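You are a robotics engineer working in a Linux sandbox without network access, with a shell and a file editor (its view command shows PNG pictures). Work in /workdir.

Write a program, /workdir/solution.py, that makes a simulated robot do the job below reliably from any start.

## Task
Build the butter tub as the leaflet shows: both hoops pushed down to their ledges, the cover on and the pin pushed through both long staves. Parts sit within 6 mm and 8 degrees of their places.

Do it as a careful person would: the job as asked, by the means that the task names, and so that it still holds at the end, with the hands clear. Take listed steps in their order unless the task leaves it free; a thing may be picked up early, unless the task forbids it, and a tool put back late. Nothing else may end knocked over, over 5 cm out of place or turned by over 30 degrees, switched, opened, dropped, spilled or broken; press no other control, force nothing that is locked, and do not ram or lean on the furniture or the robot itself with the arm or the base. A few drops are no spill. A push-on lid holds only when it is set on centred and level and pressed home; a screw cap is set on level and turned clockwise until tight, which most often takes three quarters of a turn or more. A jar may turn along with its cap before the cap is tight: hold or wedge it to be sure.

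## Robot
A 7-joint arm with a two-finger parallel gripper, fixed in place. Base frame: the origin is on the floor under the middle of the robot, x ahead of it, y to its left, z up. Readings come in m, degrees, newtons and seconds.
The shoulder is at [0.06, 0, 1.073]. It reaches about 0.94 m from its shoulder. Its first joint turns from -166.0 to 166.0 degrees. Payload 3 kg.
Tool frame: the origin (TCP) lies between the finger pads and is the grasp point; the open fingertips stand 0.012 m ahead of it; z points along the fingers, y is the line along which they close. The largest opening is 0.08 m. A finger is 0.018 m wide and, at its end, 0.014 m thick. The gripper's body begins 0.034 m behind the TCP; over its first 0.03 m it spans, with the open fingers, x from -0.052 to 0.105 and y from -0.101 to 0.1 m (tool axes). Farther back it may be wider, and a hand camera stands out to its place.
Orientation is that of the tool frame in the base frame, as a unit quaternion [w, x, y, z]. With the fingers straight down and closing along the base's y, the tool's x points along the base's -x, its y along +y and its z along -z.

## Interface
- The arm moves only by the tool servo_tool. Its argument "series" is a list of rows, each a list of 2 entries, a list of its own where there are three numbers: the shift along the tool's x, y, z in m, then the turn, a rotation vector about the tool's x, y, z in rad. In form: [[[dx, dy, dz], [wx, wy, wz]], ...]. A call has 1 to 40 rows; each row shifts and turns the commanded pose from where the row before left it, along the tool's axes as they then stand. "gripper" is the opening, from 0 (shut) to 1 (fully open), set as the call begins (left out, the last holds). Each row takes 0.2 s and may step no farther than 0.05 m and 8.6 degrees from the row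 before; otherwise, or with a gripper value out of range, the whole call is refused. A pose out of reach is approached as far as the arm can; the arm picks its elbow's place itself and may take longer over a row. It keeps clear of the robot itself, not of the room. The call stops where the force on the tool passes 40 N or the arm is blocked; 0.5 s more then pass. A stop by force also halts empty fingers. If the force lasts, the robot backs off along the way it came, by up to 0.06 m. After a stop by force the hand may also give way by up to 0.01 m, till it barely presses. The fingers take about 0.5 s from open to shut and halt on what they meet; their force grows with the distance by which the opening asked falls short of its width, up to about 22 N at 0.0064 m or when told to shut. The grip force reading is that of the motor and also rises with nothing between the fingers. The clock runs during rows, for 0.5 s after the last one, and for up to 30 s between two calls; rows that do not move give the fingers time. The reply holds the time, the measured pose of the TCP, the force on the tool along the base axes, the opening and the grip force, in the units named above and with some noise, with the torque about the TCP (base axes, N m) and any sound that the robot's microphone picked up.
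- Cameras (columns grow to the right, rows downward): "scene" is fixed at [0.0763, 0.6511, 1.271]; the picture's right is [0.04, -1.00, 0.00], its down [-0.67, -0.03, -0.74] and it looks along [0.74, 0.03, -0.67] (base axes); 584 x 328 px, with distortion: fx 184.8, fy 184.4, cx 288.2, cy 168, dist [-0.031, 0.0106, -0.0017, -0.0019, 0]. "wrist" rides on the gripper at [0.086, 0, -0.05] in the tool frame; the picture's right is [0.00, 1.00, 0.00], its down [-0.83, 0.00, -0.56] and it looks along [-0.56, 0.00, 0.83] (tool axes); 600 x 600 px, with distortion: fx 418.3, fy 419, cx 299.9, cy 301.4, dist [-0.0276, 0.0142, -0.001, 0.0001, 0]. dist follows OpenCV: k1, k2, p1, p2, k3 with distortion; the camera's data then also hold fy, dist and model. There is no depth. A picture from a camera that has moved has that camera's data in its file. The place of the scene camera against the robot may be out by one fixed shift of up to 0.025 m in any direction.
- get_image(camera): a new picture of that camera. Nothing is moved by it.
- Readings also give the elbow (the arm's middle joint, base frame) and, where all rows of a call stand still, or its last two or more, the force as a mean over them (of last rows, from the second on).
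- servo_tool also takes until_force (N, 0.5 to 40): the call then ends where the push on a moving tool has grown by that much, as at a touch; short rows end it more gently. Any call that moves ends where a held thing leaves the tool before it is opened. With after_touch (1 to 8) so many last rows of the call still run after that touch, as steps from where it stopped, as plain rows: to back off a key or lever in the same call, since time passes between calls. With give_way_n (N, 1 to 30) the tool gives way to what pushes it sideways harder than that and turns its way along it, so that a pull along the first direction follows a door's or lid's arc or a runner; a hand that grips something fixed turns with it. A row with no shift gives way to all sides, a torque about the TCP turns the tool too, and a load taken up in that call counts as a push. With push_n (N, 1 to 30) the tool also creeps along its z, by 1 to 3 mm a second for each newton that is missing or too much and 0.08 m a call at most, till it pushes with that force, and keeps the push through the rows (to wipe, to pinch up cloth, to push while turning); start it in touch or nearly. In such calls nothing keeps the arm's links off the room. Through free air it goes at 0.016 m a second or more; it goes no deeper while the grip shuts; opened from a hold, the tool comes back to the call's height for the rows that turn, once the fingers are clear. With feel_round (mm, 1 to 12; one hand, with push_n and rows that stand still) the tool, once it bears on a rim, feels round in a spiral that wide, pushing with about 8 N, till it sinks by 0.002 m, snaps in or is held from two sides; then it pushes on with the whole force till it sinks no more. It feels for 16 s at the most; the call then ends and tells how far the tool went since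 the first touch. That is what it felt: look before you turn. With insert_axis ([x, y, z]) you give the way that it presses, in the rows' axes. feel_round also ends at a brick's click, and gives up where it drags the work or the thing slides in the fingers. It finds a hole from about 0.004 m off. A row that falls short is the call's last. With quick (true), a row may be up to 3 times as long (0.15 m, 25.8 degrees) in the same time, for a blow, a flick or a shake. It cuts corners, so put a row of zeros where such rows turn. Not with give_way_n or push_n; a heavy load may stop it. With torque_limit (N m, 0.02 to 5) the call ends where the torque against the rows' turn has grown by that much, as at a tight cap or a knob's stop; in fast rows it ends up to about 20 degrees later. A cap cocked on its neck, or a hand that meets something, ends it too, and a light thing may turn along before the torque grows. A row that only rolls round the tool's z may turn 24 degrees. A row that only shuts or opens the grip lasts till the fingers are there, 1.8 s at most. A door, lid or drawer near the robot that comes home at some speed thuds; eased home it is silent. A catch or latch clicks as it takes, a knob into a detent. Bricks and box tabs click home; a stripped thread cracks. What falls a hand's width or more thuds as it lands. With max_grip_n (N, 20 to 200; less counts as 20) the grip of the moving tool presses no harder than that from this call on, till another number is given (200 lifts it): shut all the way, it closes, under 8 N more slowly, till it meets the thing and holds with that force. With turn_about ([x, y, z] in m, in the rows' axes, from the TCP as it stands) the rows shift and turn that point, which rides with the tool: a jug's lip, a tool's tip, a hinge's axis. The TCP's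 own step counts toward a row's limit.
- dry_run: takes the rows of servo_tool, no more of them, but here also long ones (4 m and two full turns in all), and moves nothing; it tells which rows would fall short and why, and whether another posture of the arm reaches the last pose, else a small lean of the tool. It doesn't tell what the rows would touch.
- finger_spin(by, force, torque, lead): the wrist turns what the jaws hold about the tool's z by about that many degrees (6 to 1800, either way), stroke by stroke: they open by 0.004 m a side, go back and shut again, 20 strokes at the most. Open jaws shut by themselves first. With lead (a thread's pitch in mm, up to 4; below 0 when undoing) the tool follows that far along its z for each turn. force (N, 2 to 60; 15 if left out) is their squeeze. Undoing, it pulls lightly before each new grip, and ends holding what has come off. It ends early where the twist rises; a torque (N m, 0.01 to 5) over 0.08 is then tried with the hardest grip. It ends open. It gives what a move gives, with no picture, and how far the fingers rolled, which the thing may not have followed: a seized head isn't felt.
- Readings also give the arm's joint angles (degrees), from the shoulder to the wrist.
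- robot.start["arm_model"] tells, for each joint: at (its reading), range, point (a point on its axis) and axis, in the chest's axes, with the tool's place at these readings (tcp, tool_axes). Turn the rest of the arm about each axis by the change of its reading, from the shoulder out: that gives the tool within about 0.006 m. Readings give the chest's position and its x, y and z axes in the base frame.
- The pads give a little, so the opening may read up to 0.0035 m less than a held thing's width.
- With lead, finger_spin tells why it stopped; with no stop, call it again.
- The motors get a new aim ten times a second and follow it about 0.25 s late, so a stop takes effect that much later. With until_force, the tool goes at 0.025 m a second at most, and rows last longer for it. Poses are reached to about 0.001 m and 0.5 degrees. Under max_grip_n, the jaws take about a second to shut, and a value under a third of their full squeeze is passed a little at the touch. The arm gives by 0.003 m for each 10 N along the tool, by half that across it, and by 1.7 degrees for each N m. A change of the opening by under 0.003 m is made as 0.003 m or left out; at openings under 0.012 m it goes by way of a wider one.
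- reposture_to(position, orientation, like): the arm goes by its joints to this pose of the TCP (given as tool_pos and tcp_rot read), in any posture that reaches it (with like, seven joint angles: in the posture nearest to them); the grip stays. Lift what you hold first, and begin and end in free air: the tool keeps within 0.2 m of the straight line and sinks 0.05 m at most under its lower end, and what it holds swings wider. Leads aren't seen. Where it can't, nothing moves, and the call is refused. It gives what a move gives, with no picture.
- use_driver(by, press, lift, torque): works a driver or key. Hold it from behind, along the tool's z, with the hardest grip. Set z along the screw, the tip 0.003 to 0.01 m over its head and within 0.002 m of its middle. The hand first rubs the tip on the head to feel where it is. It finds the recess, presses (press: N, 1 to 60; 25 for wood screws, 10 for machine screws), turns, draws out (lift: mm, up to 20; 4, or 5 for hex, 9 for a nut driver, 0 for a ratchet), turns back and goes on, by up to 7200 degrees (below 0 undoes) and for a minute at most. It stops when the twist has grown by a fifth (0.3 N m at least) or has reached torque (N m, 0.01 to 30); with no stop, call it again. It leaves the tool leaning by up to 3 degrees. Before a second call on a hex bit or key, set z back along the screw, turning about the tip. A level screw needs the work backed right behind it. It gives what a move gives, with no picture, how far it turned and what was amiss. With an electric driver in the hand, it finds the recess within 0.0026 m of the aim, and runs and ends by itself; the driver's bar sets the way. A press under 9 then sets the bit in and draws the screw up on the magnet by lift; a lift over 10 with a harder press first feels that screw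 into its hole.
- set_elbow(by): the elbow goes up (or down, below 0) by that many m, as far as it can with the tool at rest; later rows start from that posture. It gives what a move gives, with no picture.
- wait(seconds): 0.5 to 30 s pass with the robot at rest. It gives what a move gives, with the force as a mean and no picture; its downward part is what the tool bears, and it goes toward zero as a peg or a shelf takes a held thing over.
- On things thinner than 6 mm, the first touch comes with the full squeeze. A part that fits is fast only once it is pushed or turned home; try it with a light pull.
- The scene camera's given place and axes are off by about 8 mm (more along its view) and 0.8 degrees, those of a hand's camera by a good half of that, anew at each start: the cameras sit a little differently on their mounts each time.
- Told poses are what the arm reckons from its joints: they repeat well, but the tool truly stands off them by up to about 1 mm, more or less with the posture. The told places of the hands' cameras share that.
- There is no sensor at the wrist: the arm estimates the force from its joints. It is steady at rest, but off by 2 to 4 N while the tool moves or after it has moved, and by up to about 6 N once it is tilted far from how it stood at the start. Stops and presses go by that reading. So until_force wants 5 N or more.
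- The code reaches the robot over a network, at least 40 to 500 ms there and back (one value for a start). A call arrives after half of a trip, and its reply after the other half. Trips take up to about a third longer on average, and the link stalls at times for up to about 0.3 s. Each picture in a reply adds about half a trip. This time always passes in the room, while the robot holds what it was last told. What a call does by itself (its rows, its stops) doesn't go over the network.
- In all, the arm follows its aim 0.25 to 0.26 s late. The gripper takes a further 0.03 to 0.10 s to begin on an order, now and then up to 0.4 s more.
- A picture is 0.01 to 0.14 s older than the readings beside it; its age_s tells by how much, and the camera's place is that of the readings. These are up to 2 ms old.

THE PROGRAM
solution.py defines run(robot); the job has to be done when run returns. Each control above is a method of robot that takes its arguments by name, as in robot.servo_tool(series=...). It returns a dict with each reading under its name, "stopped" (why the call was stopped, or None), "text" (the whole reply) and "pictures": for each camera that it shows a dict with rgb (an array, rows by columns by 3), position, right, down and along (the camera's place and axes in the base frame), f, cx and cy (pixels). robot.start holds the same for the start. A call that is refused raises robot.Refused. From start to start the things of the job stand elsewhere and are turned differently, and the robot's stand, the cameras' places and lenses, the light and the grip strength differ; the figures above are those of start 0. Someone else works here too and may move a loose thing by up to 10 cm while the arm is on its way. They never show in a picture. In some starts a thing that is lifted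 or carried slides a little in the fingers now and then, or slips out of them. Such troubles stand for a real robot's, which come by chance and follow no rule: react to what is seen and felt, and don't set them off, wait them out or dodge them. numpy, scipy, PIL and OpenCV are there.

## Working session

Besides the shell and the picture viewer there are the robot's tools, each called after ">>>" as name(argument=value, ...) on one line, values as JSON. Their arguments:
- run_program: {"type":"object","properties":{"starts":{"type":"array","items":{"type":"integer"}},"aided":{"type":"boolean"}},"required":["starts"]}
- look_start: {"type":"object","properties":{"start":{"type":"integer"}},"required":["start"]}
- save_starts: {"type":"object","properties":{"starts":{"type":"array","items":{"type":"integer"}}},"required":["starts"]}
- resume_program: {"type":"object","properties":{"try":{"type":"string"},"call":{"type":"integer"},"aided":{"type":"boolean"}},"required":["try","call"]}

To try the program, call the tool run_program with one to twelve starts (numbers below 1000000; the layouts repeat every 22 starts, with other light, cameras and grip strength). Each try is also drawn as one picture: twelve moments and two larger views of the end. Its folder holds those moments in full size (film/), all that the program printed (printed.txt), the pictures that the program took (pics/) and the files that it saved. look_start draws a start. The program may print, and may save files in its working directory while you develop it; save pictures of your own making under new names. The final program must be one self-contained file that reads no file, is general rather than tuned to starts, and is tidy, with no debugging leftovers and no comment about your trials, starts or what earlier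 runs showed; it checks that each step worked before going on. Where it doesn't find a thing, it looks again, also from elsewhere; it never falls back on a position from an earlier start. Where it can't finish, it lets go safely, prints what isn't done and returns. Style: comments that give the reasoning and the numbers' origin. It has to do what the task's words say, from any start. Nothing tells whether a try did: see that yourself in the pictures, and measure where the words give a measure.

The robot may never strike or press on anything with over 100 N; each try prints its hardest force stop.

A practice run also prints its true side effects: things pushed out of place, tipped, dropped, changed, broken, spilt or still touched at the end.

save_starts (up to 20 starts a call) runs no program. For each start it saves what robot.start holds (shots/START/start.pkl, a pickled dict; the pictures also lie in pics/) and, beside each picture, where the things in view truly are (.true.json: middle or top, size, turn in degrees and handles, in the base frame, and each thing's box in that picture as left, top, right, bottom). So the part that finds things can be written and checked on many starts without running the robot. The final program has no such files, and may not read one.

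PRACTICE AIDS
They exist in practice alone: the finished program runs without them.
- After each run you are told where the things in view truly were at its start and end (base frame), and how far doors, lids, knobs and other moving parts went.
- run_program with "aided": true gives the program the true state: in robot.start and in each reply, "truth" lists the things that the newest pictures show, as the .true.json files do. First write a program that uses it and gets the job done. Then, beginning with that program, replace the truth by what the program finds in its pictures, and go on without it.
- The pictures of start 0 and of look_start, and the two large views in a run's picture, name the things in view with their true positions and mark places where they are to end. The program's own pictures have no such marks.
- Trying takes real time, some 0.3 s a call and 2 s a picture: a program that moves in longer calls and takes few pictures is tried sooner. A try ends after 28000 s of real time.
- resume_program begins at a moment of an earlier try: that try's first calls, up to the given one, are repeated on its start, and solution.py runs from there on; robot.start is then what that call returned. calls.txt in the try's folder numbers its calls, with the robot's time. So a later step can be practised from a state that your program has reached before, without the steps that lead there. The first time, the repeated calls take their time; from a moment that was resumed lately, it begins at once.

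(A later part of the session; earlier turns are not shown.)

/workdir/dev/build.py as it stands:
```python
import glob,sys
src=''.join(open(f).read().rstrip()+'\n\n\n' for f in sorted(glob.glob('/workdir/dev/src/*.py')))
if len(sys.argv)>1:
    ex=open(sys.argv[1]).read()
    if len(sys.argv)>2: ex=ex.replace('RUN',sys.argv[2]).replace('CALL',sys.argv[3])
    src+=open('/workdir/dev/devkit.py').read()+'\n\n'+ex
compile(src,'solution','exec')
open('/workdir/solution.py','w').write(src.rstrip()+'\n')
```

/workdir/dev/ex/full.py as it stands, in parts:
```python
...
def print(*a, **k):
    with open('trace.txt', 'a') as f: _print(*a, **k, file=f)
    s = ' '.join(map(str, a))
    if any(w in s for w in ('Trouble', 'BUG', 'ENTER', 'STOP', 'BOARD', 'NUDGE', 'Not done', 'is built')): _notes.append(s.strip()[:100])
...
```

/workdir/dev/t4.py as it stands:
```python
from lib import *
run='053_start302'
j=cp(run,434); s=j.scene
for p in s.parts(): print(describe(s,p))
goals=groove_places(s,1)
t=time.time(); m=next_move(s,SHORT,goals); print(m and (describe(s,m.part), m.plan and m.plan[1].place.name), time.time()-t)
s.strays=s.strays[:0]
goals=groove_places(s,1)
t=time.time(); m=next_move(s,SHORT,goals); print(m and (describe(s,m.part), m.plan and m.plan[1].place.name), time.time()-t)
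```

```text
>         merit += 0.4 * facing - 8 * np.maximum(0, out_from_shoulder(eyes) - 0.7)
297c300,301
<             spread = np.min([angle_between(ways, v.eye - part.middle) for v in views] + [np.full(len(ways), 45 * DEG)], 0)
---
>             angles = [angle_between(ways, v.eye - part.middle) for v in views]
>             spread = np.min(angles + [np.full(len(ways), 45 * DEG)], 0)
311c315
<         """The height of what an upright stave stands on. Its steps look alike, so pictures alone may miss it by 3 mm."""
---
>         """The height of what an upright stave stands on. Its steps look alike, so pictures may miss it by 3 mm."""
316c320,321
<         height = self.floor + BOARD_THICKNESS * within(apply(inv(self.board.T), foot), BOARD_AREA) + GROOVE_FLOOR * in_tub
---
>         on_board = within(apply(inv(self.board.T), foot), BOARD_AREA)
>         height = self.floor + BOARD_THICKNESS * on_board + GROOVE_FLOOR * in_tub
333c338,339
<             return rate(fit(Part(part.shape, shifted(T, (stand - T[2, 3]) * UP)), views, cover, reaches, STANDING), views, cover)
---
>             standing = Part(part.shape, shifted(T, (stand - T[2, 3]) * UP))
>             return rate(fit(standing, views, cover, reaches, STANDING), views, cover)
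358,360c364,367
<         edges = [carried(own @ p.T, (self.crown(name) if p.shape in STAVES else p.shape).edges) for name, p in parts.items()
<                  if p.shape is not SHORT or COVER not in parts]
<         return Part(Shape("tub", edges + [BOTTOM.edges], BOTTOM.boxes, placed(own, solid([self.tub, *parts.values()]))), self.tub.T)
---
>         edges = [carried(own @ p.T, (self.crown(name) if p.shape in STAVES else p.shape).edges)
>                  for name, p in parts.items() if p.shape is not SHORT or COVER not in parts]
>         core = placed(own, solid([self.tub, *parts.values()]))
>         return Part(Shape("tub", edges + [BOTTOM.edges], BOTTOM.boxes, core), self.tub.T)
365c372
<         A single view, half filled by the held part, can only follow a shift of up to 3 mm; several find the tub farther off.
---
>         A single view, half filled by the held part, can only follow a shift of up to 3 mm; several reach farther.
402c409,410
<             racks = max([racks] + [attempt(T) for T in slid_poses(unmoved, views, 0.026, 3 * DEG)], key=lambda p: p.gain)
---
>             racks = max([racks] + [attempt(T) for T in slid_poses(unmoved, views, 0.026, 3 * DEG)],
>                         key=lambda p: p.gain)
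414c422,423
<         close = [v for v in self.views if norm(v.eye - part.middle) < 0.28 and angle_between(v.T[:3, 2], part.middle - v.eye) < 15 * DEG]
---
>         close = [v for v in self.views
>                  if norm(v.eye - part.middle) < 0.28 and angle_between(v.T[:3, 2], part.middle - v.eye) < 15 * DEG]
diff -r src_054/80_grasps.py src/80_grasps.py
39c39
<     The camera may be on either side; it should see the part's length, and not from too near, so that a slip can be measured.
---
>     The camera may be on either side. To measure a slip, it should see the part's length, and not from too near.
62c62,63
<     for family, ((z, x, width), angle, side) in enumerate(product(spots, (0, 20, 35, 44, 52, 60, 70, 80, 90, 102, 115), (1, -1))):
---
>     angles = (0, 20, 35, 44, 52, 60, 70, 80, 90, 102, 115)
>     for family, ((z, x, width), angle, side) in enumerate(product(spots, angles, (1, -1))):
115c116
<     """By the head, to push it home, best with the hand leaning so that the camera looks ahead; by the shaft, to lay it elsewhere."""
---
>     """By the head, to push it home, best leaning so that the camera looks ahead; by the shaft, to lay it elsewhere."""
117c118,119
<     for family, ((z, width), angle) in enumerate(product(((160, 19.8), (125, 10), (90, 10), (55, 10)), (45, 52, 60, 75, 90, 110, 130))):
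---
>     spots, angles = ((160, 19.8), (125, 10), (90, 10), (55, 10)), (45, 52, 60, 75, 90, 110, 130)
>     for family, ((z, width), angle) in enumerate(product(spots, angles)):
122c124,125
<             table.append((tcp, way, (0, 1, 0), width, 0.9 * np.exp(-bite / 3) + 0.008 * abs(angle - 50), family, bite < 7))
---
>             cost = 0.9 * np.exp(-bite / 3) + 0.008 * abs(angle - 50)
>             table.append((tcp, way, (0, 1, 0), width, cost, family, bite < 7))
133c136,137
<     return grasps_from(shape, cover_grasps() if shape is COVER else pin_grasps() if shape is PIN else hoop_grasps(shape))
---
>     table = cover_grasps() if shape is COVER else pin_grasps() if shape is PIN else hoop_grasps(shape)
>     return grasps_from(shape, table)
diff -r src_054/82_places.py src/82_places.py
7c7,8
< LEANS, TURNS = (0, 18, -18, 25, -25, 32, -32, 44, -44), sorted(range(0, 360, 15), key=lambda a: (a % 45 > 0, a % 90, a % 180))
---
> LEANS = (0, 18, -18, 25, -25, 32, -32, 44, -44)
> TURNS = sorted(range(0, 360, 15), key=lambda a: (a % 45 > 0, a % 90, a % 180))
36c37,38
<     return [groove_place(scene, k, 0.7, 0, along)] + ([groove_place(scene, k, 2, away, along)] if away and len(offsets) < 2 else [])
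---
>     leaning = [groove_place(scene, k, 2, away, along)] if away and len(offsets) < 2 else []
>     return [groove_place(scene, k, 0.7, 0, along)] + leaning
40c42,45
<     """Where a hoop, the cover or the pin is let go. The tub slides before the arm feels a level push, so their way in is watched."""
---
>     """Where a hoop, the cover or the pin is let go.
> 
>     The tub slides before the arm feels a level push, so their way in is watched.
>     """
45,46c50,51
<         # Along the line between the two holes, till the head is 1.5 mm from the stave.
<         # The tip meets them 143 and 27 mm before that. The hand looks just past each, so that a miss hardly moves the tub.
---
>         # Along the line between the two holes, till the head is 1.5 mm from the stave. The tip meets them
>         # 143 and 27 mm before that. The hand looks just past each, so that a miss hardly moves the tub.
49c54,55
<         return [Place(scene.tub, pose(axes(back, -UP), near - 0.1435 * back), [d * MM * back for d in (11, 21, 40, 85, 125, 137, 158)],
---
>         way = [d * MM * back for d in (11, 21, 40, 85, 125, 137, 158)]
>         return [Place(scene.tub, pose(axes(back, -UP), near - 0.1435 * back), way,
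55,57c61,63
<         # From above, its flats would catch on the long staves, which leave them under 1 mm. So it comes from the side, 6 mm over
<         # the short staves, where its round rim leads it in. The flats meet the long staves 51 mm before the middle.
<         # In a hand that leans by 30 degrees, it is seen too poorly for that.
---
>         # From above, its flats would catch on the long staves, which leave them under 1 mm. So it comes from
>         # the side, 6 mm over the short staves, where its round rim leads it in. The flats meet the long staves
>         # 51 mm before the middle. In a hand that leans by 30 degrees, too little of it shows to steer it there.
59c65,66
<         ways = [[over + R @ (0, side * y * MM, z * MM) for y, z in ((0, 0), (42, 0), (68, 0), (68, 30))] for side in (-1, 1)]
---
>         ways = [[over + R @ (0, side * y * MM, z * MM) for y, z in ((0, 0), (42, 0), (68, 0), (68, 30))]
>                 for side in (-1, 1)]
69c76
<     """A posture over a hoop and the tool's poses down to its ledge, from the first of these sides that has room; or None.
---
>     """A posture over a hoop and the tool's poses down to its ledge, from the first of these sides with room; or None.
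102c109,110
<         there = norm(T[:2, 3]) < 0.012 and HOME[shape] - 0.01 < T[2, 3] < LONG_TOP - 0.005 and T[2, 2] > np.cos(20 * DEG)
---
>         there = (norm(T[:2, 3]) < 0.012 and HOME[shape] - 0.01 < T[2, 3] < LONG_TOP - 0.005
>                  and T[2, 2] > np.cos(20 * DEG))
123c131,132
<     places = [Place(scene.board, pose(rot(2, turn), (x * MM, y * MM, 0)) @ pose(p=(-7 * MM, 0, 0)), [0.045 * UP], 1.0, beyond=MM)
---
>     places = [Place(scene.board, pose(rot(2, turn), (x * MM, y * MM, 0)) @ pose(p=(-7 * MM, 0, 0)),
>                     [0.045 * UP], 1.0, beyond=MM)
177c186
<     Each is the run of motions on its way, the pose in which the part should come to lie, and whether it sinks on the way.
---
>     Each is the run of motions on its way, the pose in which the part should come to lie, and whether it sinks.
191c200,201
<     # It has to end with its middle well on the board, or wholly on the table. One that lies across the board's edge may stay so.
---
>     # It has to end with its middle well on the board, or wholly on the table.
>     # One that lies across the board's edge may stay so.
220c230,231
<     cost = (norm(steps[live], axis=1) / 0.1 + np.abs(turns[live]) / (50 * DEG) + 0.15 * lags[live] + 0.5 * (room < 2 * MM).sum(1)
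---
>     cost = (norm(steps[live], axis=1) / 0.1 + np.abs(turns[live]) / (50 * DEG) + 0.15 * lags[live]
>             + 0.5 * (room < 2 * MM).sum(1)
228c239
<     """The tool with its fingertips' lowest edge at a point, closing at an angle across a level line and leaning (degrees)."""
---
>     """The tool with its fingertips' lowest edge at a point, closing across a level line and leaning (in degrees)."""
285c296
<     """Straight, level pushes that take a part from among its neighbours, the best first. How it then lies is seen afterwards."""
---
>     """Straight, level pushes that take a part from among its neighbours, the best first."""
287c298,299
<     ways = level_dir(np.r_[np.arange(0, 360, 22.5) * DEG + heading(board.T[:3, 0]), heading(part.T[:3, 2]) + (0, np.pi)])
---
>     ways = level_dir(np.r_[np.arange(0, 360, 22.5) * DEG + heading(board.T[:3, 0]),
>                            heading(part.T[:3, 2]) + (0, np.pi)])
291,292c303,306
<     standing = np.concatenate([scene.clutter, boxes_of(p for p in others if p is scene.tub or p.middle[2] > scene.floor + 0.05)])
<     for own, fixed, enough, give in ((shape.core, solid(others), MM, 1.5 * MM), (shape.boxes, standing, 8 * MM, 0.5 * MM)):
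---
>     tall = boxes_of(p for p in others if p is scene.tub or p.middle[2] > scene.floor + 0.05)
>     standing = np.concatenate([scene.clutter, tall])
>     for own, fixed, enough, give in ((shape.core, solid(others), MM, 1.5 * MM),
>                                      (shape.boxes, standing, 8 * MM, 0.5 * MM)):
311c325,326
<     tools = [fingertips_at(part.middle + (rear @ way).min() * way + (rear[:, 2].max() - depth * MM) * UP, way, across, lean)
---
>     hindmost = part.middle + (rear @ way).min() * way
>     tools = [fingertips_at(hindmost + (rear[:, 2].max() - depth * MM) * UP, way, across, lean)
319c334,335
<             if q is not None and gaps(placed(shifted(path[0], np.outer((0.01, 0.02, 0.04), UP)), hand_boxes(0.0)), part.boxes).min() > MM:
---
>             descent = shifted(path[0], np.outer((0.01, 0.02, 0.04), UP))
>             if q is not None and gaps(placed(descent, hand_boxes(0.0)), part.boxes).min() > MM:
diff -r src_054/84_plans.py src/84_plans.py
6c6
<     """A part to be carried by a plan (the holds to take it and to set it down), slid by a run of motions, or pushed by a step."""
---
>     """A part to be carried by a plan (the holds to take it and to set it down), slid by motions or pushed by a step."""
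78c78
<     """The best push for a lying part. It is less sure in its outcome than a slide, but also moves a part that is wedged."""
---
>     """The best push for a lying part. It is less sure than a slide, but also moves a part that is wedged."""
192c192
<     """The next move toward one of the goals, or None. Where the hand has no room there, it is made, or the margins are cut."""
---
>     """The next move toward one of the goals, or None. If the hand has no room there, it is made, or margins are cut."""
201c201,202
<             return first(set_aside(scene, other, scene.tub.middle, has_room) for other in neighbours(scene, scene.tub, 0.2))
---
>             return first(set_aside(scene, other, scene.tub.middle, has_room)
>                          for other in neighbours(scene, scene.tub, 0.2))
233c234,237
<     """A move for a stave that has fallen into the tub or is shut in by it. Till there is one, the tub's staves go back to the racks."""
---
>     """A move for a stave that has fallen into the tub or is shut in by it.
> 
>     Till there is one, the tub's staves go back to the racks.
>     """
237c241,242
<             return (set_aside(scene, part, middle) or part.stuck and slide(scene, part, partial(carry, scene, part, None))
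---
>             return (set_aside(scene, part, middle)
>                     or part.stuck and slide(scene, part, partial(carry, scene, part, None))
diff -r src_054/86_hand.py src/86_hand.py
26,27c26,27
<         merits = [-np.inf if way is None else room_on_way(way[-1], tool, obstacles) + 3 * room_on_way(way, tool, obstacles)
<                   for way in ways]
---
>         merits = [-np.inf if way is None
>                   else room_on_way(way[-1], tool, obstacles) + 3 * room_on_way(way, tool, obstacles) for way in ways]
31c31
<         """A last look, for someone may have moved the part meanwhile. Gives the small motion by which its pose changed."""
---
>         """A last look, for someone may have moved the part meanwhile. Gives the small change in its pose."""
81c81,82
<         if apart(inv(gripped), inv(self.grip))[0] > 6 * MM and point_gaps(arm.T[None, :3, 3], part.boxes).min() > 3 * MM:
---
>         slid = apart(inv(gripped), inv(self.grip))[0]
>         if slid > 6 * MM and point_gaps(arm.T[None, :3, 3], part.boxes).min() > 3 * MM:
93c94,95
<         cover = np.concatenate([placed(arm.T, grown(fingers(arm.opening + MM), -0.5 * MM)), solid(self.scene.built.values())])
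---
>         cover = np.concatenate([placed(arm.T, grown(fingers(arm.opening + MM), -0.5 * MM)),
>                                 solid(self.scene.built.values())])
165c167
<         """Lead the held part to this pose in the place's frame. If it does not get there, lead it out again and give False."""
---
>         """Lead the held part to this pose in the place's frame. If it does not get there, lead it out: False."""
175c177
<                 # It binds. Drawn out again, it might take the tub along, so it gets a firmer push and is left to settle.
---
>                 # It binds. Drawn out again, it might take the tub along, so it gets a firmer push and may settle.
244c246
<         """Push a hoop down from one of these sides. Gives how far over its ledge it stays, or None if there is no way."""
---
>         """Push a hoop down from one of these sides. Gives how far over its ledge it stays; None if there is no way."""
324c326,327
<                           (30, 20, 14, 9, 6, 4, 3, 2, 2)) for roll in (0, -7, 7, -14, 14, -21, 21) for along in (0, -2.5, 2.5)]
---
>                           (30, 20, 14, 9, 6, 4, 3, 2, 2))
>                   for roll in (0, -7, 7, -14, 14, -21, 21) for along in (0, -2.5, 2.5)]
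diff -r src_054/90_job.py src/90_job.py
11c11
<         """Make a planned move from what a close look shows. Gives the place that the part went to, if it was carried."""
---
>         """Make a planned move from what a close look shows. Gives the place that a carried part went to."""
27c27
<         """With no move to make, look closely at the parts of this kind, for they may be false finds, and then everywhere."""
---
>         """With no move to make, look closely at the parts of this kind, which may be false finds, then everywhere."""
61c61,62
<         if doubtful or not all(scene.update(scene.built[shape], views) for shape in (COVER, PIN) if shape in scene.built):
---
>         on_top = [scene.built[shape] for shape in (COVER, PIN) if shape in scene.built]
>         if doubtful or not all(scene.update(part, views) for part in on_top):
80c81,82
<         move = clearing_move(scene) or dismantling_move(scene) or next_move(scene, shape, goals) or self.at_a_loss(shape)
---
>         move = (clearing_move(scene) or dismantling_move(scene) or next_move(scene, shape, goals)
>                 or self.at_a_loss(shape))
99c101
<         """A hoop that is pushed on one side locks, so it is pushed from four sides in turn, till it is felt on its ledge on all."""
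---
>         """A hoop pushed on one side locks, so it is pushed from four in turn, till it is felt on its ledge on all."""
unused def __len__
unused def __getitem__
src/50_finding.py:302:def unexplained(lines, parts, margin):
src/50_finding.py:320:        lines = lines[unexplained(lines, known + staves, 2.5 * MM)]
src/70_scene.py:173:        odd = (votes >= 3) & (lines[..., 2].max(1) > self.floor + 0.025) & unexplained(lines, self.parts(), 6 * MM)
src/70_scene.py:175:        self.strays = np.concatenate([lines[odd], self.strays[unseen & unexplained(self.strays, self.parts(), 6 * MM)]])
```

```bash
cd /workdir/dev; sed -i 's/\btrials\b/variants/g' src/50_finding.py; python - <<'EOF'
import re
p='/workdir/dev/src/50_finding.py'; s=open(p).read(); s=re.sub(r'\btrial\b','rated',s); open(p,'w').write(s)
EOF
python build.py; awk 'length($0)>120' ../solution.py; grep -n -i -E "trial|\bstart [0-9]|debug|truth|open\(|pickle|earlier|print\(" ../solution.py; python - <<'EOF'
import ast,builtins,symtable
src=open('/workdir/solution.py').read()
g={}; exec(compile(src,'s','exec'),g)
def walk(t):
    for s in t.get_symbols():
        if s.is_global() and s.is_referenced() and s.get_name() not in g and not hasattr(builtins,s.get_name()): print('undefined',s.get_name(),t.get_name())
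    for c in t.get_children(): walk(c)
walk(symtable.symtable(src,'s','exec')); print('ok',len(src.split('\n')))
EOF
python t4.py | tail -2; cp ../solution.py final_055.py
```

```text
2905:    def slide_to_the_open(part):
3479:        print(f"{type(trouble).__name__}: {trouble}.")
3488:    print(f"Not done: {', '.join(left)}." if left else "The tub is built.")
undefined x top
undefined y top
undefined z top
ok 3489
('short stave s0.87 at [290.8  26.3   6.6] base [0.6766 0.2087 0.7361] tilt 94.5 x.up -1.00', None) 16.19532060623169
('short stave s0.63 at [-265.9    4.8   62.5] base [0.2681 0.5875 0.792 ] tilt 0.1 x.up 0.00', 1) 0.349107027053833
```

>>> run_program(starts=[311,312,313,314,315,316,317,318,319,320])

```text
start 311: the program ran to its end; ended at 1771 s after 1259 calls; force stops 1, the hardest at 40 N; side effects: none; picture: runs/055_start311/film.png
truly, at the start (base frame, m): long stave middle [0.12, 0.554, 0.728], turned -74.0 degrees; short stave middle [0.595, 0.145, 0.736], turned 82.0 degrees; short stave middle [0.556, 0.49, 0.736], turned -47.0 degrees; short stave middle [0.513, 0.538, 0.792], turned -118.0 degrees; short stave middle [0.318, 0.474, 0.755], turned 45.0 degrees; long stave middle [0.235, 0.499, 0.756], turned 88.0 degrees; short stave middle [0.357, 0.427, 0.754], turned -139.0 degrees; short stave middle [0.508, 0.397, 0.792], turned -92.0 degrees; short stave middle [0.421, 0.642, 0.736], turned -131.0 degrees; short stave middle [0.28, 0.642, 0.73], turned -35.0 degrees; light hoop middle [0.735, 0.219, 0.738], turned -45.0 degrees; dark hoop middle [0.736, -0.01, 0.738], turned 34.0 degrees; tub cover middle [0.931, 0.09, 0.746], turned 139.0 degrees; locking pin middle [0.471, 0.222, 0.747], turned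 -45.0 degrees
truly, at the end (base frame, m): long stave middle [0.637, 0.282, 0.825], turned -45.0 degrees; short stave middle [0.539, 0.298, 0.797], turned -153.0 degrees; short stave middle [0.533, 0.336, 0.797], turned 171.0 degrees; long stave middle [0.55, 0.369, 0.825], turned 135.0 degrees; short stave middle [0.585, 0.387, 0.797], turned 98.0 degrees; short stave middle [0.566, 0.271, 0.797], turned -117.0 degrees; light hoop middle [0.593, 0.327, 0.797], turned 60.0 degrees; dark hoop middle [0.593, 0.327, 0.84], turned 65.0 degrees; tub cover middle [0.594, 0.327, 0.869], turned -45.0 degrees; locking pin middle [0.597, 0.323, 0.892], turned -45.0 degrees; tub bottom middle [0.594, 0.326, 0.744], turned -45.0 degrees; stave board middle [0.558, 0.29, 0.736], turned -45.0 degrees
Trouble: the cover slipped out of the fingers.
Trouble: the pin slipped out of the fingers.
The tub is built.

start 312: the program ran to its end; ended at 1684 s after 1161 calls; force stops 1, the hardest at 40 N; side effects: none; picture: runs/055_start312/film.png
truly, at the start (base frame, m): long stave middle [0.432, 0.504, 0.751], turned 45.0 degrees; short stave middle [0.093, 0.629, 0.731], turned 71.0 degrees; short stave middle [0.439, 0.597, 0.735], turned 45.0 degrees; short stave middle [0.378, 0.387, 0.736], turned 26.0 degrees; short stave middle [0.107, 0.545, 0.729], turned -63.0 degrees; long stave middle [0.117, 0.683, 0.727], turned -1.0 degrees; short stave middle [0.348, 0.677, 0.733], turned 45.0 degrees; short stave middle [0.29, 0.633, 0.75], turned -145.0 degrees; short stave middle [0.317, 0.488, 0.758], turned -135.0 degrees; short stave middle [0.24, 0.503, 0.792], turned -92.0 degrees; light hoop middle [0.695, 0.231, 0.738], turned 72.0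 degrees; dark hoop middle [0.678, -0.046, 0.738], turned -128.0 degrees; tub cover middle [0.855, 0.096, 0.746], turned -68.0 degrees; locking pin middle [0.401, 0.222, 0.747], turned -45.0 degrees; stave board middle [0.488, 0.29, 0.736], turned -45.0 degrees; tub bottom middle [0.523, 0.325, 0.744], turned -45.0 degrees
truly, at the end (base frame, m): long stave middle [0.566, 0.282, 0.825], turned -45.0 degrees; short stave middle [0.468, 0.298, 0.797], turned -153.0 degrees; short stave middle [0.462, 0.335, 0.797], turned 171.0 degrees; short stave middle [0.495, 0.271, 0.797], turned -117.0 degrees; long stave middle [0.48, 0.369, 0.825], turned 135.0 degrees; short stave middle [0.514, 0.386, 0.797], turned 99.0 degrees; light hoop middle [0.523, 0.326, 0.797], turned 111.0 degrees; dark hoop middle [0.523, 0.326, 0.84], turned 87.0 degrees; tub cover middle [0.524, 0.326, 0.869], turned 135.0 degrees; locking pin middle [0.526, 0.32, 0.892], turned -45.0 degrees; tub bottom middle [0.523, 0.326, 0.744], turned -45.0 degrees; stave board middle [0.488, 0.29, 0.736], turned -45.0 degrees; butter tub leaflet middle [0.848, 0.368, 0.853], turned -45.0 degrees
Trouble: seen closely, the short stave cannot be taken as planned.
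Trouble: the short stave slipped out of the fingers.
Trouble: held as it is, the short stave cannot be put there.
Trouble: the short stave slipped out of the fingers.
Trouble: the fingers did not get hold of the short stave.
Trouble: seen closely, the short stave cannot be taken as planned.
Trouble: the light hoop slipped out of the fingers.
The tub is built.

start 313: the program ran to its end; ended at 2417 s after 1681 calls; force stops 0; side effects: none; picture: runs/055_start313/film.png
truly, at the start (base frame, m): long stave middle [0.202, 0.814, 0.725], turned -45.0 degrees; short stave middle [0.444, 0.377, 0.736], turned -91.0 degrees; short stave middle [0.546, 0.587, 0.736], turned 102.0 degrees; short stave middle [0.552, 0.26, 0.736], turned -97.0 degrees; short stave middle [0.186, 0.677, 0.736], turned 135.0 degrees; long stave middle [0.395, 0.569, 0.759], turned 163.0 degrees; short stave middle [0.308, 0.571, 0.792], turned -71.0 degrees; short stave middle [0.403, 0.445, 0.752], turned -41.0 degrees; short stave middle [0.295, 0.715, 0.759], turned -138.0 degrees; short stave middle [0.403, 0.731, 0.736], turned -118.0 degrees; light hoop middle [0.753, 0.347, 0.738], turned -135.0 degrees; dark hoop middle [0.623, 0.136, 0.738], turned 132.0 degrees; tub cover middle [0.825, 0.083, 0.745], turned 105.0 degrees; locking pin middle [0.436, 0.328, 0.747], turned -45.0 degrees
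truly, at the end (base frame, m): long stave middle [0.515, 0.464, 0.825], turned 137.0 degrees; short stave middle [0.499, 0.429, 0.797], turned 173.0 degrees; short stave middle [0.548, 0.482, 0.797], turned 101.0 degrees; short stave middle [0.585, 0.478, 0.797], turned 65.0 degrees; long stave middle [0.605, 0.381, 0.825], turned -43.0 degrees; short stave middle [0.506, 0.392, 0.797], turned -150.0 degrees; short stave middle [0.534, 0.366, 0.797], turned -115.0 degrees; light hoop middle [0.56, 0.423, 0.797], turned 167.0 degrees; dark hoop middle [0.561, 0.423, 0.84], turned 166.0 degrees; tub cover middle [0.561, 0.422, 0.869], turned -43.0 degrees; locking pin middle [0.564, 0.418, 0.892], turned -43.0 degrees; stave board middle [0.523, 0.396, 0.736], turned -45.0 degrees; tub bottom middle [0.56, 0.422, 0.744], turned -43.0 degrees
Trouble: seen closely, the short stave cannot be taken as planned.
Trouble: the short stave slipped out of the fingers.
Trouble: the short stave slipped out of the fingers.
Trouble: the short stave slipped out of the fingers.
Trouble: the short stave slipped out of the fingers.
Trouble: the tub is not where it was.
Trouble: held as it is, the short stave cannot be put there.
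Trouble: the fingers cannot get at the short stave to move it.
Trouble: the short stave was not where it had been seen.
The tub is built.

start 314: the program ran to its end; ended at 1927 s after 1363 calls; force stops 0; side effects: none; picture: runs/055_start314/film.png
truly, at the start (base frame, m): long stave middle [0.174, 0.573, 0.74], turned 131.0 degrees; short stave middle [0.389, 0.339, 0.792], turned -45.0 degrees; short stave middle [0.348, 0.469, 0.75], turned -18.0 degrees; short stave middle [0.45, 0.323, 0.736], turned -95.0 degrees; short stave middle [0.201, 0.644, 0.727], turned 141.0 degrees; long stave middle [0.375, 0.639, 0.735], turned -145.0 degrees; short stave middle [0.376, 0.426, 0.75], turned 165.0 degrees; short stave middle [0.347, 0.557, 0.759], turned 56.0 degrees; short stave middle [0.564, 0.466, 0.736], turned -158.0 degrees; short stave middle [0.166, 0.549, 0.727], turned -49.0 degrees; light hoop middle [0.778, 0.221, 0.738], turned -132.0 degrees; dark hoop middle [0.703, 0.006, 0.738], turned 120.0 degrees; tub cover middle [0.875, 0.106, 0.746], turned 130.0 degrees; locking pin middle [0.551, 0.199, 0.738], turned 150.0 degrees
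truly, at the end (base frame, m): long stave middle [0.637, 0.282, 0.825], turned -45.0 degrees; short stave middle [0.539, 0.298, 0.797], turned -153.0 degrees; long stave middle [0.551, 0.369, 0.825], turned 135.0 degrees; short stave middle [0.604, 0.265, 0.798], turned -81.0 degrees; short stave middle [0.533, 0.336, 0.797], turned 171.0 degrees; short stave middle [0.566, 0.271, 0.797], turned -117.0 degrees; light hoop middle [0.595, 0.326, 0.797], turned 20.0 degrees; dark hoop middle [0.595, 0.327, 0.84], turned 139.0 degrees; tub cover middle [0.595, 0.326, 0.869], turned -45.0 degrees; locking pin middle [0.597, 0.322, 0.892], turned -45.0 degrees; tub bottom middle [0.594, 0.326, 0.744], turned -45.0 degrees; stave board middle [0.559, 0.29, 0.736], turned -45.0 degrees
Trouble: the long stave slipped out of the fingers.
Trouble: the short stave was not where it had been seen.
Trouble: the short stave was not where it had been seen.
Trouble: the short stave slipped out of the fingers.
Trouble: the short stave was not where it had been seen.
Trouble: the dark hoop seems to have moved.
Trouble: the dark hoop was not where it had been seen.
Trouble: the pin slipped out of the fingers.
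The tub is built.

start 315: the program ran to its end; ended at 3039 s after 1819 calls; force stops 0; side effects: none; picture: runs/055_start315/film.png
truly, at the start (base frame, m): long stave middle [0.231, 0.794, 0.733], turned -30.0 degrees; short stave middle [0.36, 0.587, 0.758], turned -135.0 degrees; short stave middle [0.171, 0.705, 0.736], turned 20.0 degrees; short stave middle [0.441, 0.536, 0.736], turned -11.0 degrees; short stave middle [0.24, 0.559, 0.792], turned -45.0 degrees; long stave middle [0.255, 0.721, 0.766], turned -135.0 degrees; short stave middle [0.456, 0.737, 0.727], turned 155.0 degrees; short stave middle [0.395, 0.705, 0.736], turned -77.0 degrees; short stave middle [0.163, 0.636, 0.792], turned -45.0 degrees; short stave middle [0.224, 0.646, 0.751], turned -126.0 degrees; light hoop middle [0.665, 0.361, 0.738], turned -45.0 degrees; dark hoop middle [0.719, 0.07, 0.738], turned 30.0 degrees; tub cover middle [0.82, 0.253, 0.746], turned 40.0 degrees; locking pin middle [0.501, 0.287, 0.738], turned 118.0 degrees; tub bottom middle [0.523, 0.467, 0.744], turned -45.0 degrees; stave board middle [0.488, 0.431, 0.736], turned -45.0 degrees
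truly, at the end (base frame, m): long stave middle [0.48, 0.51, 0.825], turned 135.0 degrees; short stave middle [0.463, 0.476, 0.797], turned 171.0 degrees; short stave middle [0.551, 0.521, 0.797], turned 63.0 degrees; short stave middle [0.514, 0.527, 0.797], turned 99.0 degrees; long stave middle [0.567, 0.423, 0.825], turned -45.0 degrees; short stave middle [0.469, 0.439, 0.797], turned -153.0 degrees; short stave middle [0.496, 0.412, 0.797], turned -117.0 degrees; light hoop middle [0.524, 0.467, 0.797], turned 137.0 degrees; dark hoop middle [0.525, 0.467, 0.84], turned 61.0 degrees; tub cover middle [0.525, 0.467, 0.869], turned 136.0 degrees; locking pin middle [0.527, 0.463, 0.892], turned -45.0 degrees; stave board middle [0.488, 0.432, 0.736], turned -45.0 degrees; tub bottom middle [0.524, 0.467, 0.744], turned -45.0 degrees
Trouble: the short stave was not where it had been seen.
Trouble: the short stave was not where it had been seen.
Trouble: the short stave was not where it had been seen.
Trouble: no short stave can be taken.
Trouble: no short stave can be taken.
Trouble: the fingers cannot get at the short stave to move it.
Trouble: the short stave was not where it had been seen.
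Trouble: the short stave was not where it had been seen.
Trouble: the short stave was not where it had been seen.
Trouble: the short stave was not where it had been seen.
The tub is built.

start 316: the program ran to its end; ended at 1670 s after 1045 calls; force stops 0; side effects: none; picture: runs/055_start316/film.png
truly, at the start (base frame, m): long stave middle [0.015, 0.602, 0.725], turned 102.0 degrees; short stave middle [0.27, 0.421, 0.792], turned -68.0 degrees; short stave middle [0.362, 0.245, 0.736], turned -112.0 degrees; short stave middle [0.124, 0.704, 0.782], turned -172.0 degrees; short stave middle [0.026, 0.595, 0.738], turned -78.0 degrees; long stave middle [0.186, 0.569, 0.759], turned 151.0 degrees; short stave middle [0.204, 0.471, 0.736], turned 81.0 degrees; short stave middle [0.274, 0.329, 0.736], turned 144.0 degrees; short stave middle [0.365, 0.38, 0.765], turned -25.0 degrees; short stave middle [0.389, 0.498, 0.736], turned -146.0 degrees; light hoop middle [0.559, 0.255, 0.738], turned -45.0 degrees; dark hoop middle [0.519, 0.034, 0.738], turned 53.0 degrees; tub cover middle [0.754, 0.113, 0.746], turned 2.0 degrees; locking pin middle [0.433, 0.131, 0.737], turned 65.0 degrees; stave board middle [0.382, 0.325, 0.736], turned -45.0 degrees; tub bottom middle [0.417, 0.361, 0.744], turned -45.0 degrees
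truly, at the end (base frame, m): long stave middle [0.375, 0.405, 0.825], turned 135.0 degrees; short stave middle [0.363, 0.333, 0.798], turned -153.0 degrees; long stave middle [0.461, 0.318, 0.825], turned -45.0 degrees; short stave middle [0.39, 0.306, 0.798], turned -117.0 degrees; short stave middle [0.408, 0.422, 0.797], turned 99.0 degrees; short stave middle [0.446, 0.416, 0.797], turned 63.0 degrees; short stave middle [0.357, 0.371, 0.797], turned 171.0 degrees; light hoop middle [0.418, 0.362, 0.797], turned 92.0 degrees; dark hoop middle [0.418, 0.362, 0.84], turned 83.0 degrees; tub cover middle [0.418, 0.362, 0.869], turned -45.0 degrees; locking pin middle [0.422, 0.358, 0.892], turned -46.0 degrees; tub bottom middle [0.417, 0.361, 0.744], turned -45.0 degrees; stave board middle [0.382, 0.325, 0.736], turned -45.0 degrees; butter tub leaflet middle [0.717, 0.443, 0.853], turned -45.0 degrees
The tub is built.

start 317: the program ran to its end; ended at 1623 s after 1019 calls; force stops 0; side effects: none; picture: runs/055_start317/film.png
truly, at the start (base frame, m): long stave middle [0.284, 0.334, 0.767], turned -137.0 degrees; short stave middle [0.287, 0.389, 0.792], turned 120.0 degrees; short stave middle [0.315, 0.539, 0.753], turned 45.0 degrees; short stave middle [0.166, 0.548, 0.736], turned 154.0 degrees; short stave middle [0.205, 0.382, 0.792], turned -45.0 degrees; long stave middle [0.31, 0.58, 0.82], turned 140.0 degrees; short stave middle [0.292, 0.314, 0.759], turned 69.0 degrees; short stave middle [0.419, 0.384, 0.792], turned -21.0 degrees; short stave middle [0.233, 0.628, 0.736], turned 83.0 degrees; short stave middle [0.223, 0.46, 0.792], turned 71.0 degrees; light hoop middle [0.664, 0.189, 0.738], turned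 -158.0 degrees; dark hoop middle [0.556, -0.006, 0.738], turned -111.0 degrees; tub cover middle [0.824, 0.009, 0.745], turned 1.0 degrees; locking pin middle [0.365, 0.186, 0.747], turned -45.0 degrees
truly, at the end (base frame, m): long stave middle [0.44, 0.324, 0.825], turned 136.0 degrees; short stave middle [0.457, 0.226, 0.798], turned -116.0 degrees; short stave middle [0.43, 0.253, 0.798], turned -152.0 degrees; short stave middle [0.511, 0.337, 0.797], turned 64.0 degrees; long stave middle [0.528, 0.239, 0.825], turned -44.0 degrees; short stave middle [0.423, 0.29, 0.798], turned 172.0 degrees; short stave middle [0.473, 0.343, 0.797], turned 100.0 degrees; light hoop middle [0.484, 0.283, 0.797], turned -140.0 degrees; dark hoop middle [0.485, 0.283, 0.84], turned 101.0 degrees; tub cover middle [0.485, 0.282, 0.869], turned -44.0 degrees; locking pin middle [0.488, 0.276, 0.892], turned -44.0 degrees; tub bottom middle [0.483, 0.282, 0.744], turned -44.0 degrees; stave board middle [0.449, 0.246, 0.736], turned -44.0 degrees; butter tub leaflet middle [0.816, 0.366, 0.853], turned -50.0 degrees
Trouble: held as it is, the short stave cannot be put there.
Trouble: the short stave slipped out of the fingers.
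Trouble: held as it is, the short stave cannot be put there.
The tub is built.

start 318: the program ran to its end; ended at 1591 s after 1019 calls; force stops 0; side effects: none; picture: runs/055_start318/film.png
truly, at the start (base frame, m): long stave middle [0.227, 0.729, 0.744], turned 146.0 degrees; short stave middle [0.125, 0.68, 0.726], turned 59.0 degrees; short stave middle [0.343, 0.491, 0.736], turned 174.0 degrees; short stave middle [0.201, 0.554, 0.759], turned -160.0 degrees; short stave middle [0.443, 0.366, 0.761], turned -159.0 degrees; long stave middle [0.3, 0.746, 0.734], turned -34.0 degrees; short stave middle [0.302, 0.398, 0.759], turned 129.0 degrees; short stave middle [0.178, 0.591, 0.78], turned 50.0 degrees; short stave middle [0.143, 0.552, 0.793], turned -42.0 degrees; short stave middle [0.389, 0.654, 0.736], turned 81.0 degrees; light hoop middle [0.665, 0.29, 0.738], turned -45.0 degrees; dark hoop middle [0.718, -0.005, 0.738], turned 43.0 degrees; tub cover middle [0.765, 0.182, 0.746], turned 128.0 degrees; locking pin middle [0.523, 0.192, 0.738], turned -42.0 degrees; stave board middle [0.488, 0.361, 0.736], turned -45.0 degrees
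truly, at the end (base frame, m): long stave middle [0.567, 0.353, 0.825], turned -44.0 degrees; short stave middle [0.469, 0.368, 0.797], turned -153.0 degrees; short stave middle [0.496, 0.341, 0.797], turned -117.0 degrees; short stave middle [0.463, 0.405, 0.797], turned 171.0 degrees; long stave middle [0.48, 0.439, 0.825], turned 135.0 degrees; short stave middle [0.551, 0.451, 0.797], turned 63.0 degrees; short stave middle [0.513, 0.457, 0.797], turned 99.0 degrees; light hoop middle [0.524, 0.397, 0.797], turned 150.0 degrees; dark hoop middle [0.524, 0.397, 0.84], turned 60.0 degrees; tub cover middle [0.524, 0.397, 0.869], turned -44.0 degrees; locking pin middle [0.527, 0.392, 0.892], turned -45.0 degrees; tub bottom middle [0.523, 0.396, 0.744], turned -45.0 degrees; stave board middle [0.488, 0.36, 0.736], turned -45.0 degrees
The tub is built.

start 319: the program ran to its end; ended at 2431 s after 1322 calls; force stops 0; side effects: none; picture: runs/055_start319/film.png
truly, at the start (base frame, m): long stave middle [0.264, 0.619, 0.761], turned 45.0 degrees; short stave middle [0.305, 0.544, 0.759], turned 41.0 degrees; short stave middle [0.334, 0.363, 0.792], turned -63.0 degrees; short stave middle [0.354, 0.419, 0.736], turned -66.0 degrees; short stave middle [0.438, 0.535, 0.736], turned -35.0 degrees; long stave middle [0.106, 0.733, 0.727], turned -26.0 degrees; short stave middle [0.27, 0.758, 0.735], turned 73.0 degrees; short stave middle [0.377, 0.652, 0.733], turned 45.0 degrees; short stave middle [0.184, 0.632, 0.756], turned 135.0 degrees; short stave middle [0.167, 0.576, 0.737], turned 141.0 degrees; light hoop middle [0.544, 0.174, 0.738], turned 52.0 degrees; dark hoop middle [0.669, -0.051, 0.737], turned 6.0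 degrees; tub cover middle [0.791, 0.133, 0.746], turned 46.0 degrees; locking pin middle [0.365, 0.257, 0.747], turned -45.0 degrees; tub bottom middle [0.488, 0.361, 0.744], turned -45.0 degrees
truly, at the end (base frame, m): long stave middle [0.57, 0.304, 0.825], turned -25.0 degrees; short stave middle [0.506, 0.269, 0.797], turned -97.0 degrees; short stave middle [0.454, 0.319, 0.798], turned -169.0 degrees; long stave middle [0.459, 0.357, 0.825], turned 155.0 degrees; short stave middle [0.472, 0.285, 0.797], turned -133.0 degrees; short stave middle [0.544, 0.277, 0.797], turned -61.0 degrees; light hoop middle [0.514, 0.331, 0.797], turned 102.0 degrees; dark hoop middle [0.515, 0.331, 0.84], turned -109.0 degrees; tub cover middle [0.515, 0.331, 0.869], turned 155.0 degrees; locking pin middle [0.519, 0.327, 0.892], turned -25.0 degrees; tub bottom middle [0.514, 0.33, 0.744], turned -25.0 degrees; stave board middle [0.453, 0.326, 0.736], turned -45.0 degrees; butter tub leaflet middle [0.779, 0.494, 0.853], turned -50.0 degrees
Trouble: the short stave slipped out of the fingers.
Trouble: no short stave can be taken.
Trouble: the tub is not where it was.
Trouble: the fingers did not get hold of the short stave.
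Trouble: the short stave was not where it had been seen.
Trouble: the fingers did not get hold of the short stave.
Trouble: the short stave was not where it had been seen.
The tub is built.

start 320: the program ran to its end; ended at 1487 s after 1032 calls; force stops 0; side effects: none; picture: runs/055_start320/film.png
truly, at the start (base frame, m): long stave middle [0.157, 0.596, 0.733], turned 178.0 degrees; short stave middle [0.423, 0.333, 0.736], turned 172.0 degrees; short stave middle [0.192, 0.634, 0.727], turned 176.0 degrees; short stave middle [0.496, 0.377, 0.736], turned -77.0 degrees; short stave middle [0.504, 0.47, 0.736], turned -150.0 degrees; long stave middle [0.257, 0.578, 0.748], turned 130.0 degrees; short stave middle [0.41, 0.266, 0.792], turned 106.0 degrees; short stave middle [0.465, 0.525, 0.736], turned 39.0 degrees; short stave middle [0.394, 0.41, 0.757], turned -135.0 degrees; short stave middle [0.344, 0.575, 0.755], turned 45.0 degrees; light hoop middle [0.7, 0.184, 0.738], turned -45.0 degrees; dark hoop middle [0.76, -0.049, 0.738], turned 147.0 degrees; tub cover middle [0.856, 0.115, 0.746], turned -140.0 degrees; locking pin middle [0.557, 0.128, 0.738], turned -36.0 degrees; stave board middle [0.523, 0.255, 0.736], turned -45.0 degrees; tub bottom middle [0.559, 0.29, 0.744], turned -45.0 degrees
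truly, at the end (base frame, m): long stave middle [0.6, 0.246, 0.825], turned -45.0 degrees; short stave middle [0.529, 0.234, 0.797], turned -117.0 degrees; short stave middle [0.585, 0.344, 0.797], turned 63.0 degrees; long stave middle [0.513, 0.333, 0.825], turned 135.0 degrees; short stave middle [0.502, 0.261, 0.797], turned -153.0 degrees; short stave middle [0.496, 0.299, 0.797], turned 171.0 degrees; short stave middle [0.548, 0.35, 0.797], turned 99.0 degrees; light hoop middle [0.556, 0.29, 0.797], turned 76.0 degrees; dark hoop middle [0.557, 0.29, 0.84], turned 177.0 degrees; tub cover middle [0.556, 0.29, 0.869], turned 135.0 degrees; locking pin middle [0.56, 0.287, 0.892], turned -45.0 degrees; tub bottom middle [0.557, 0.289, 0.744], turned -45.0 degrees; stave board middle [0.522, 0.253, 0.736], turned -45.0 degrees; butter tub leaflet middle [0.887, 0.364, 0.853], turned -52.0 degrees
The tub is built.
```

```bash
cd /workdir/dev; cat mont.py; cat v.py; ls ../runs/055_start319 ../runs/055_start319/film; head -c 1500 ../runs/055_start319/calls.txt; python - <<'EOF'
import cv2,glob,numpy as np
ims=[]
for s in range(311,321):
    f=sorted(glob.glob(f'/workdir/runs/055_start{s}/pics/*_wrist.png'),key=lambda f:int(f.split('/')[-1].split('_')[0]))
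    for g in (f[-3],f[-1]):
        im=cv2.imread(g)[60:480,90:510]; im=cv2.convertScaleAbs(cv2.resize(im,(330,330)),alpha=1.35); cv2.putText(im,str(s),(5,22),0,0.7,(0,255,255),2); ims.append(im)
cv2.imwrite('/workdir/pics/a.png',np.vstack([np.hstack(ims[i:i+4]) for i in range(0,20,4)]))
EOF
```

```text
import sys,glob,cv2,numpy as np
def mont(ims,cols,out,scale=1,gamma=0.7):
    ims=[cv2.resize(i,None,fx=scale,fy=scale,interpolation=cv2.INTER_AREA if scale<1 else cv2.INTER_CUBIC) for i in ims]
    h=max(i.shape[0] for i in ims);w=max(i.shape[1] for i in ims)
    W=np.zeros((h*((len(ims)+cols-1)//cols),w*cols,3),np.uint8)
    for k,i in enumerate(ims): W[k//cols*h:k//cols*h+i.shape[0],k%cols*w:k%cols*w+i.shape[1]]=i
    cv2.imwrite(out,(255*(W/255.)**gamma).astype('uint8'))
if __name__=='__main__':
    d,cam,sl,cols,scale=sys.argv[1:6]
    fs=sorted(glob.glob(f'{d}/pics/*_{cam}.png'),key=lambda f:int(f.split('/')[-1].split('_')[0])); fs=eval('fs['+sl+']'); print(len(fs),[f.split('/')[-1][:4] for f in fs])
    mont([cv2.imread(f) for f in fs],int(cols),sys.argv[6] if len(sys.argv)>6 else '/workdir/pics/a.png',float(scale))
from lib import *
run=sys.argv[1]; m=picmap(run)
ims=[]
for c in sys.argv[2:]:
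    im=cv2.imread(f'/workdir/runs/{run}/pics/{m[int(c)]:03d}_wrist.png'); cv2.putText(im,c,(5,25),0,0.8,(0,0,255),2); ims.append(im)
mont(ims,3,'/workdir/pics/a.png',1,0.75 if len(ims)>2 else 1)
../runs/055_start319:
calls.txt
film
film.png
pics
printed.txt
solution.py

../runs/055_start319/film:
00_0s.png
01_47s.png
02_96s.png
03_240s.png
04_373s.png
05_576s.png
06_788s.png
07_970s.png
08_1198s.png
09_1635s.png
10_2014s.png
11_2431s.png
1 1.0 s servo_tool
2 1.4 s get_image
3 3.8 s servo_tool
4 5.5 s servo_tool
5 6.7 s servo_tool
6 7.1 s get_image
7 10.9 s reposture_to
8 13.6 s reposture_to
9 14.8 s servo_tool
10 15.3 s get_image
11 19.2 s reposture_to
12 21.9 s reposture_to
13 23.1 s servo_tool
14 24.2 s servo_tool
15 24.7 s get_image
16 28.2 s reposture_to
17 29.4 s servo_tool
18 29.8 s get_image
19 35.3 s servo_tool
20 36.4 s servo_tool
21 36.8 s get_image
22 40.8 s servo_tool
23 42.0 s servo_tool
24 42.4 s get_image
25 45.7 s servo_tool
26 46.8 s servo_tool
27 47.3 s get_image
28 49.4 s servo_tool
29 50.5 s servo_tool
30 50.9 s get_image
31 52.9 s servo_tool
32 54.0 s servo_tool
33 54.5 s get_image
34 57.2 s servo_tool
35 59.1 s servo_tool
36 59.6 s get_image
37 61.8 s servo_tool
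38 63.0 s servo_tool
39 63.4 s get_image
40 65.2 s servo_tool
41 66.4 s servo_tool
42 66.8 s get_image
43 69.0 s servo_tool
44 70.2 s servo_tool
45 70.6 s get_image
46 72.6 s servo_tool
47 73.7 s servo_tool
48 74.2 s get_image
49 78.2 s servo_tool
50 79.4 s servo_tool
51 79.9 s get_image
52 81.4 s servo_tool
53 84.2 s reposture_to
54 86.9 s reposture_to
55 88.1 s servo_tool
56 89.2 s servo_tool
57 89.7 s get_image
58 91.3 s servo_tool
59 94.2 s reposture_to
60 96.3 s reposture_to
61 98.4 s reposture_to
62 99.5 s servo_tool
63 99.9 s get_image
64 102.0 s servo_tool
65 103.2 s servo_tool
66 103.6 s get_image
67 106.2 s reposture_to
68 107.4 s servo_tool
69 107.8 s get_image
70 110.4 s servo_tool
71 111.5 s servo_tool
72 111.9 s get
```

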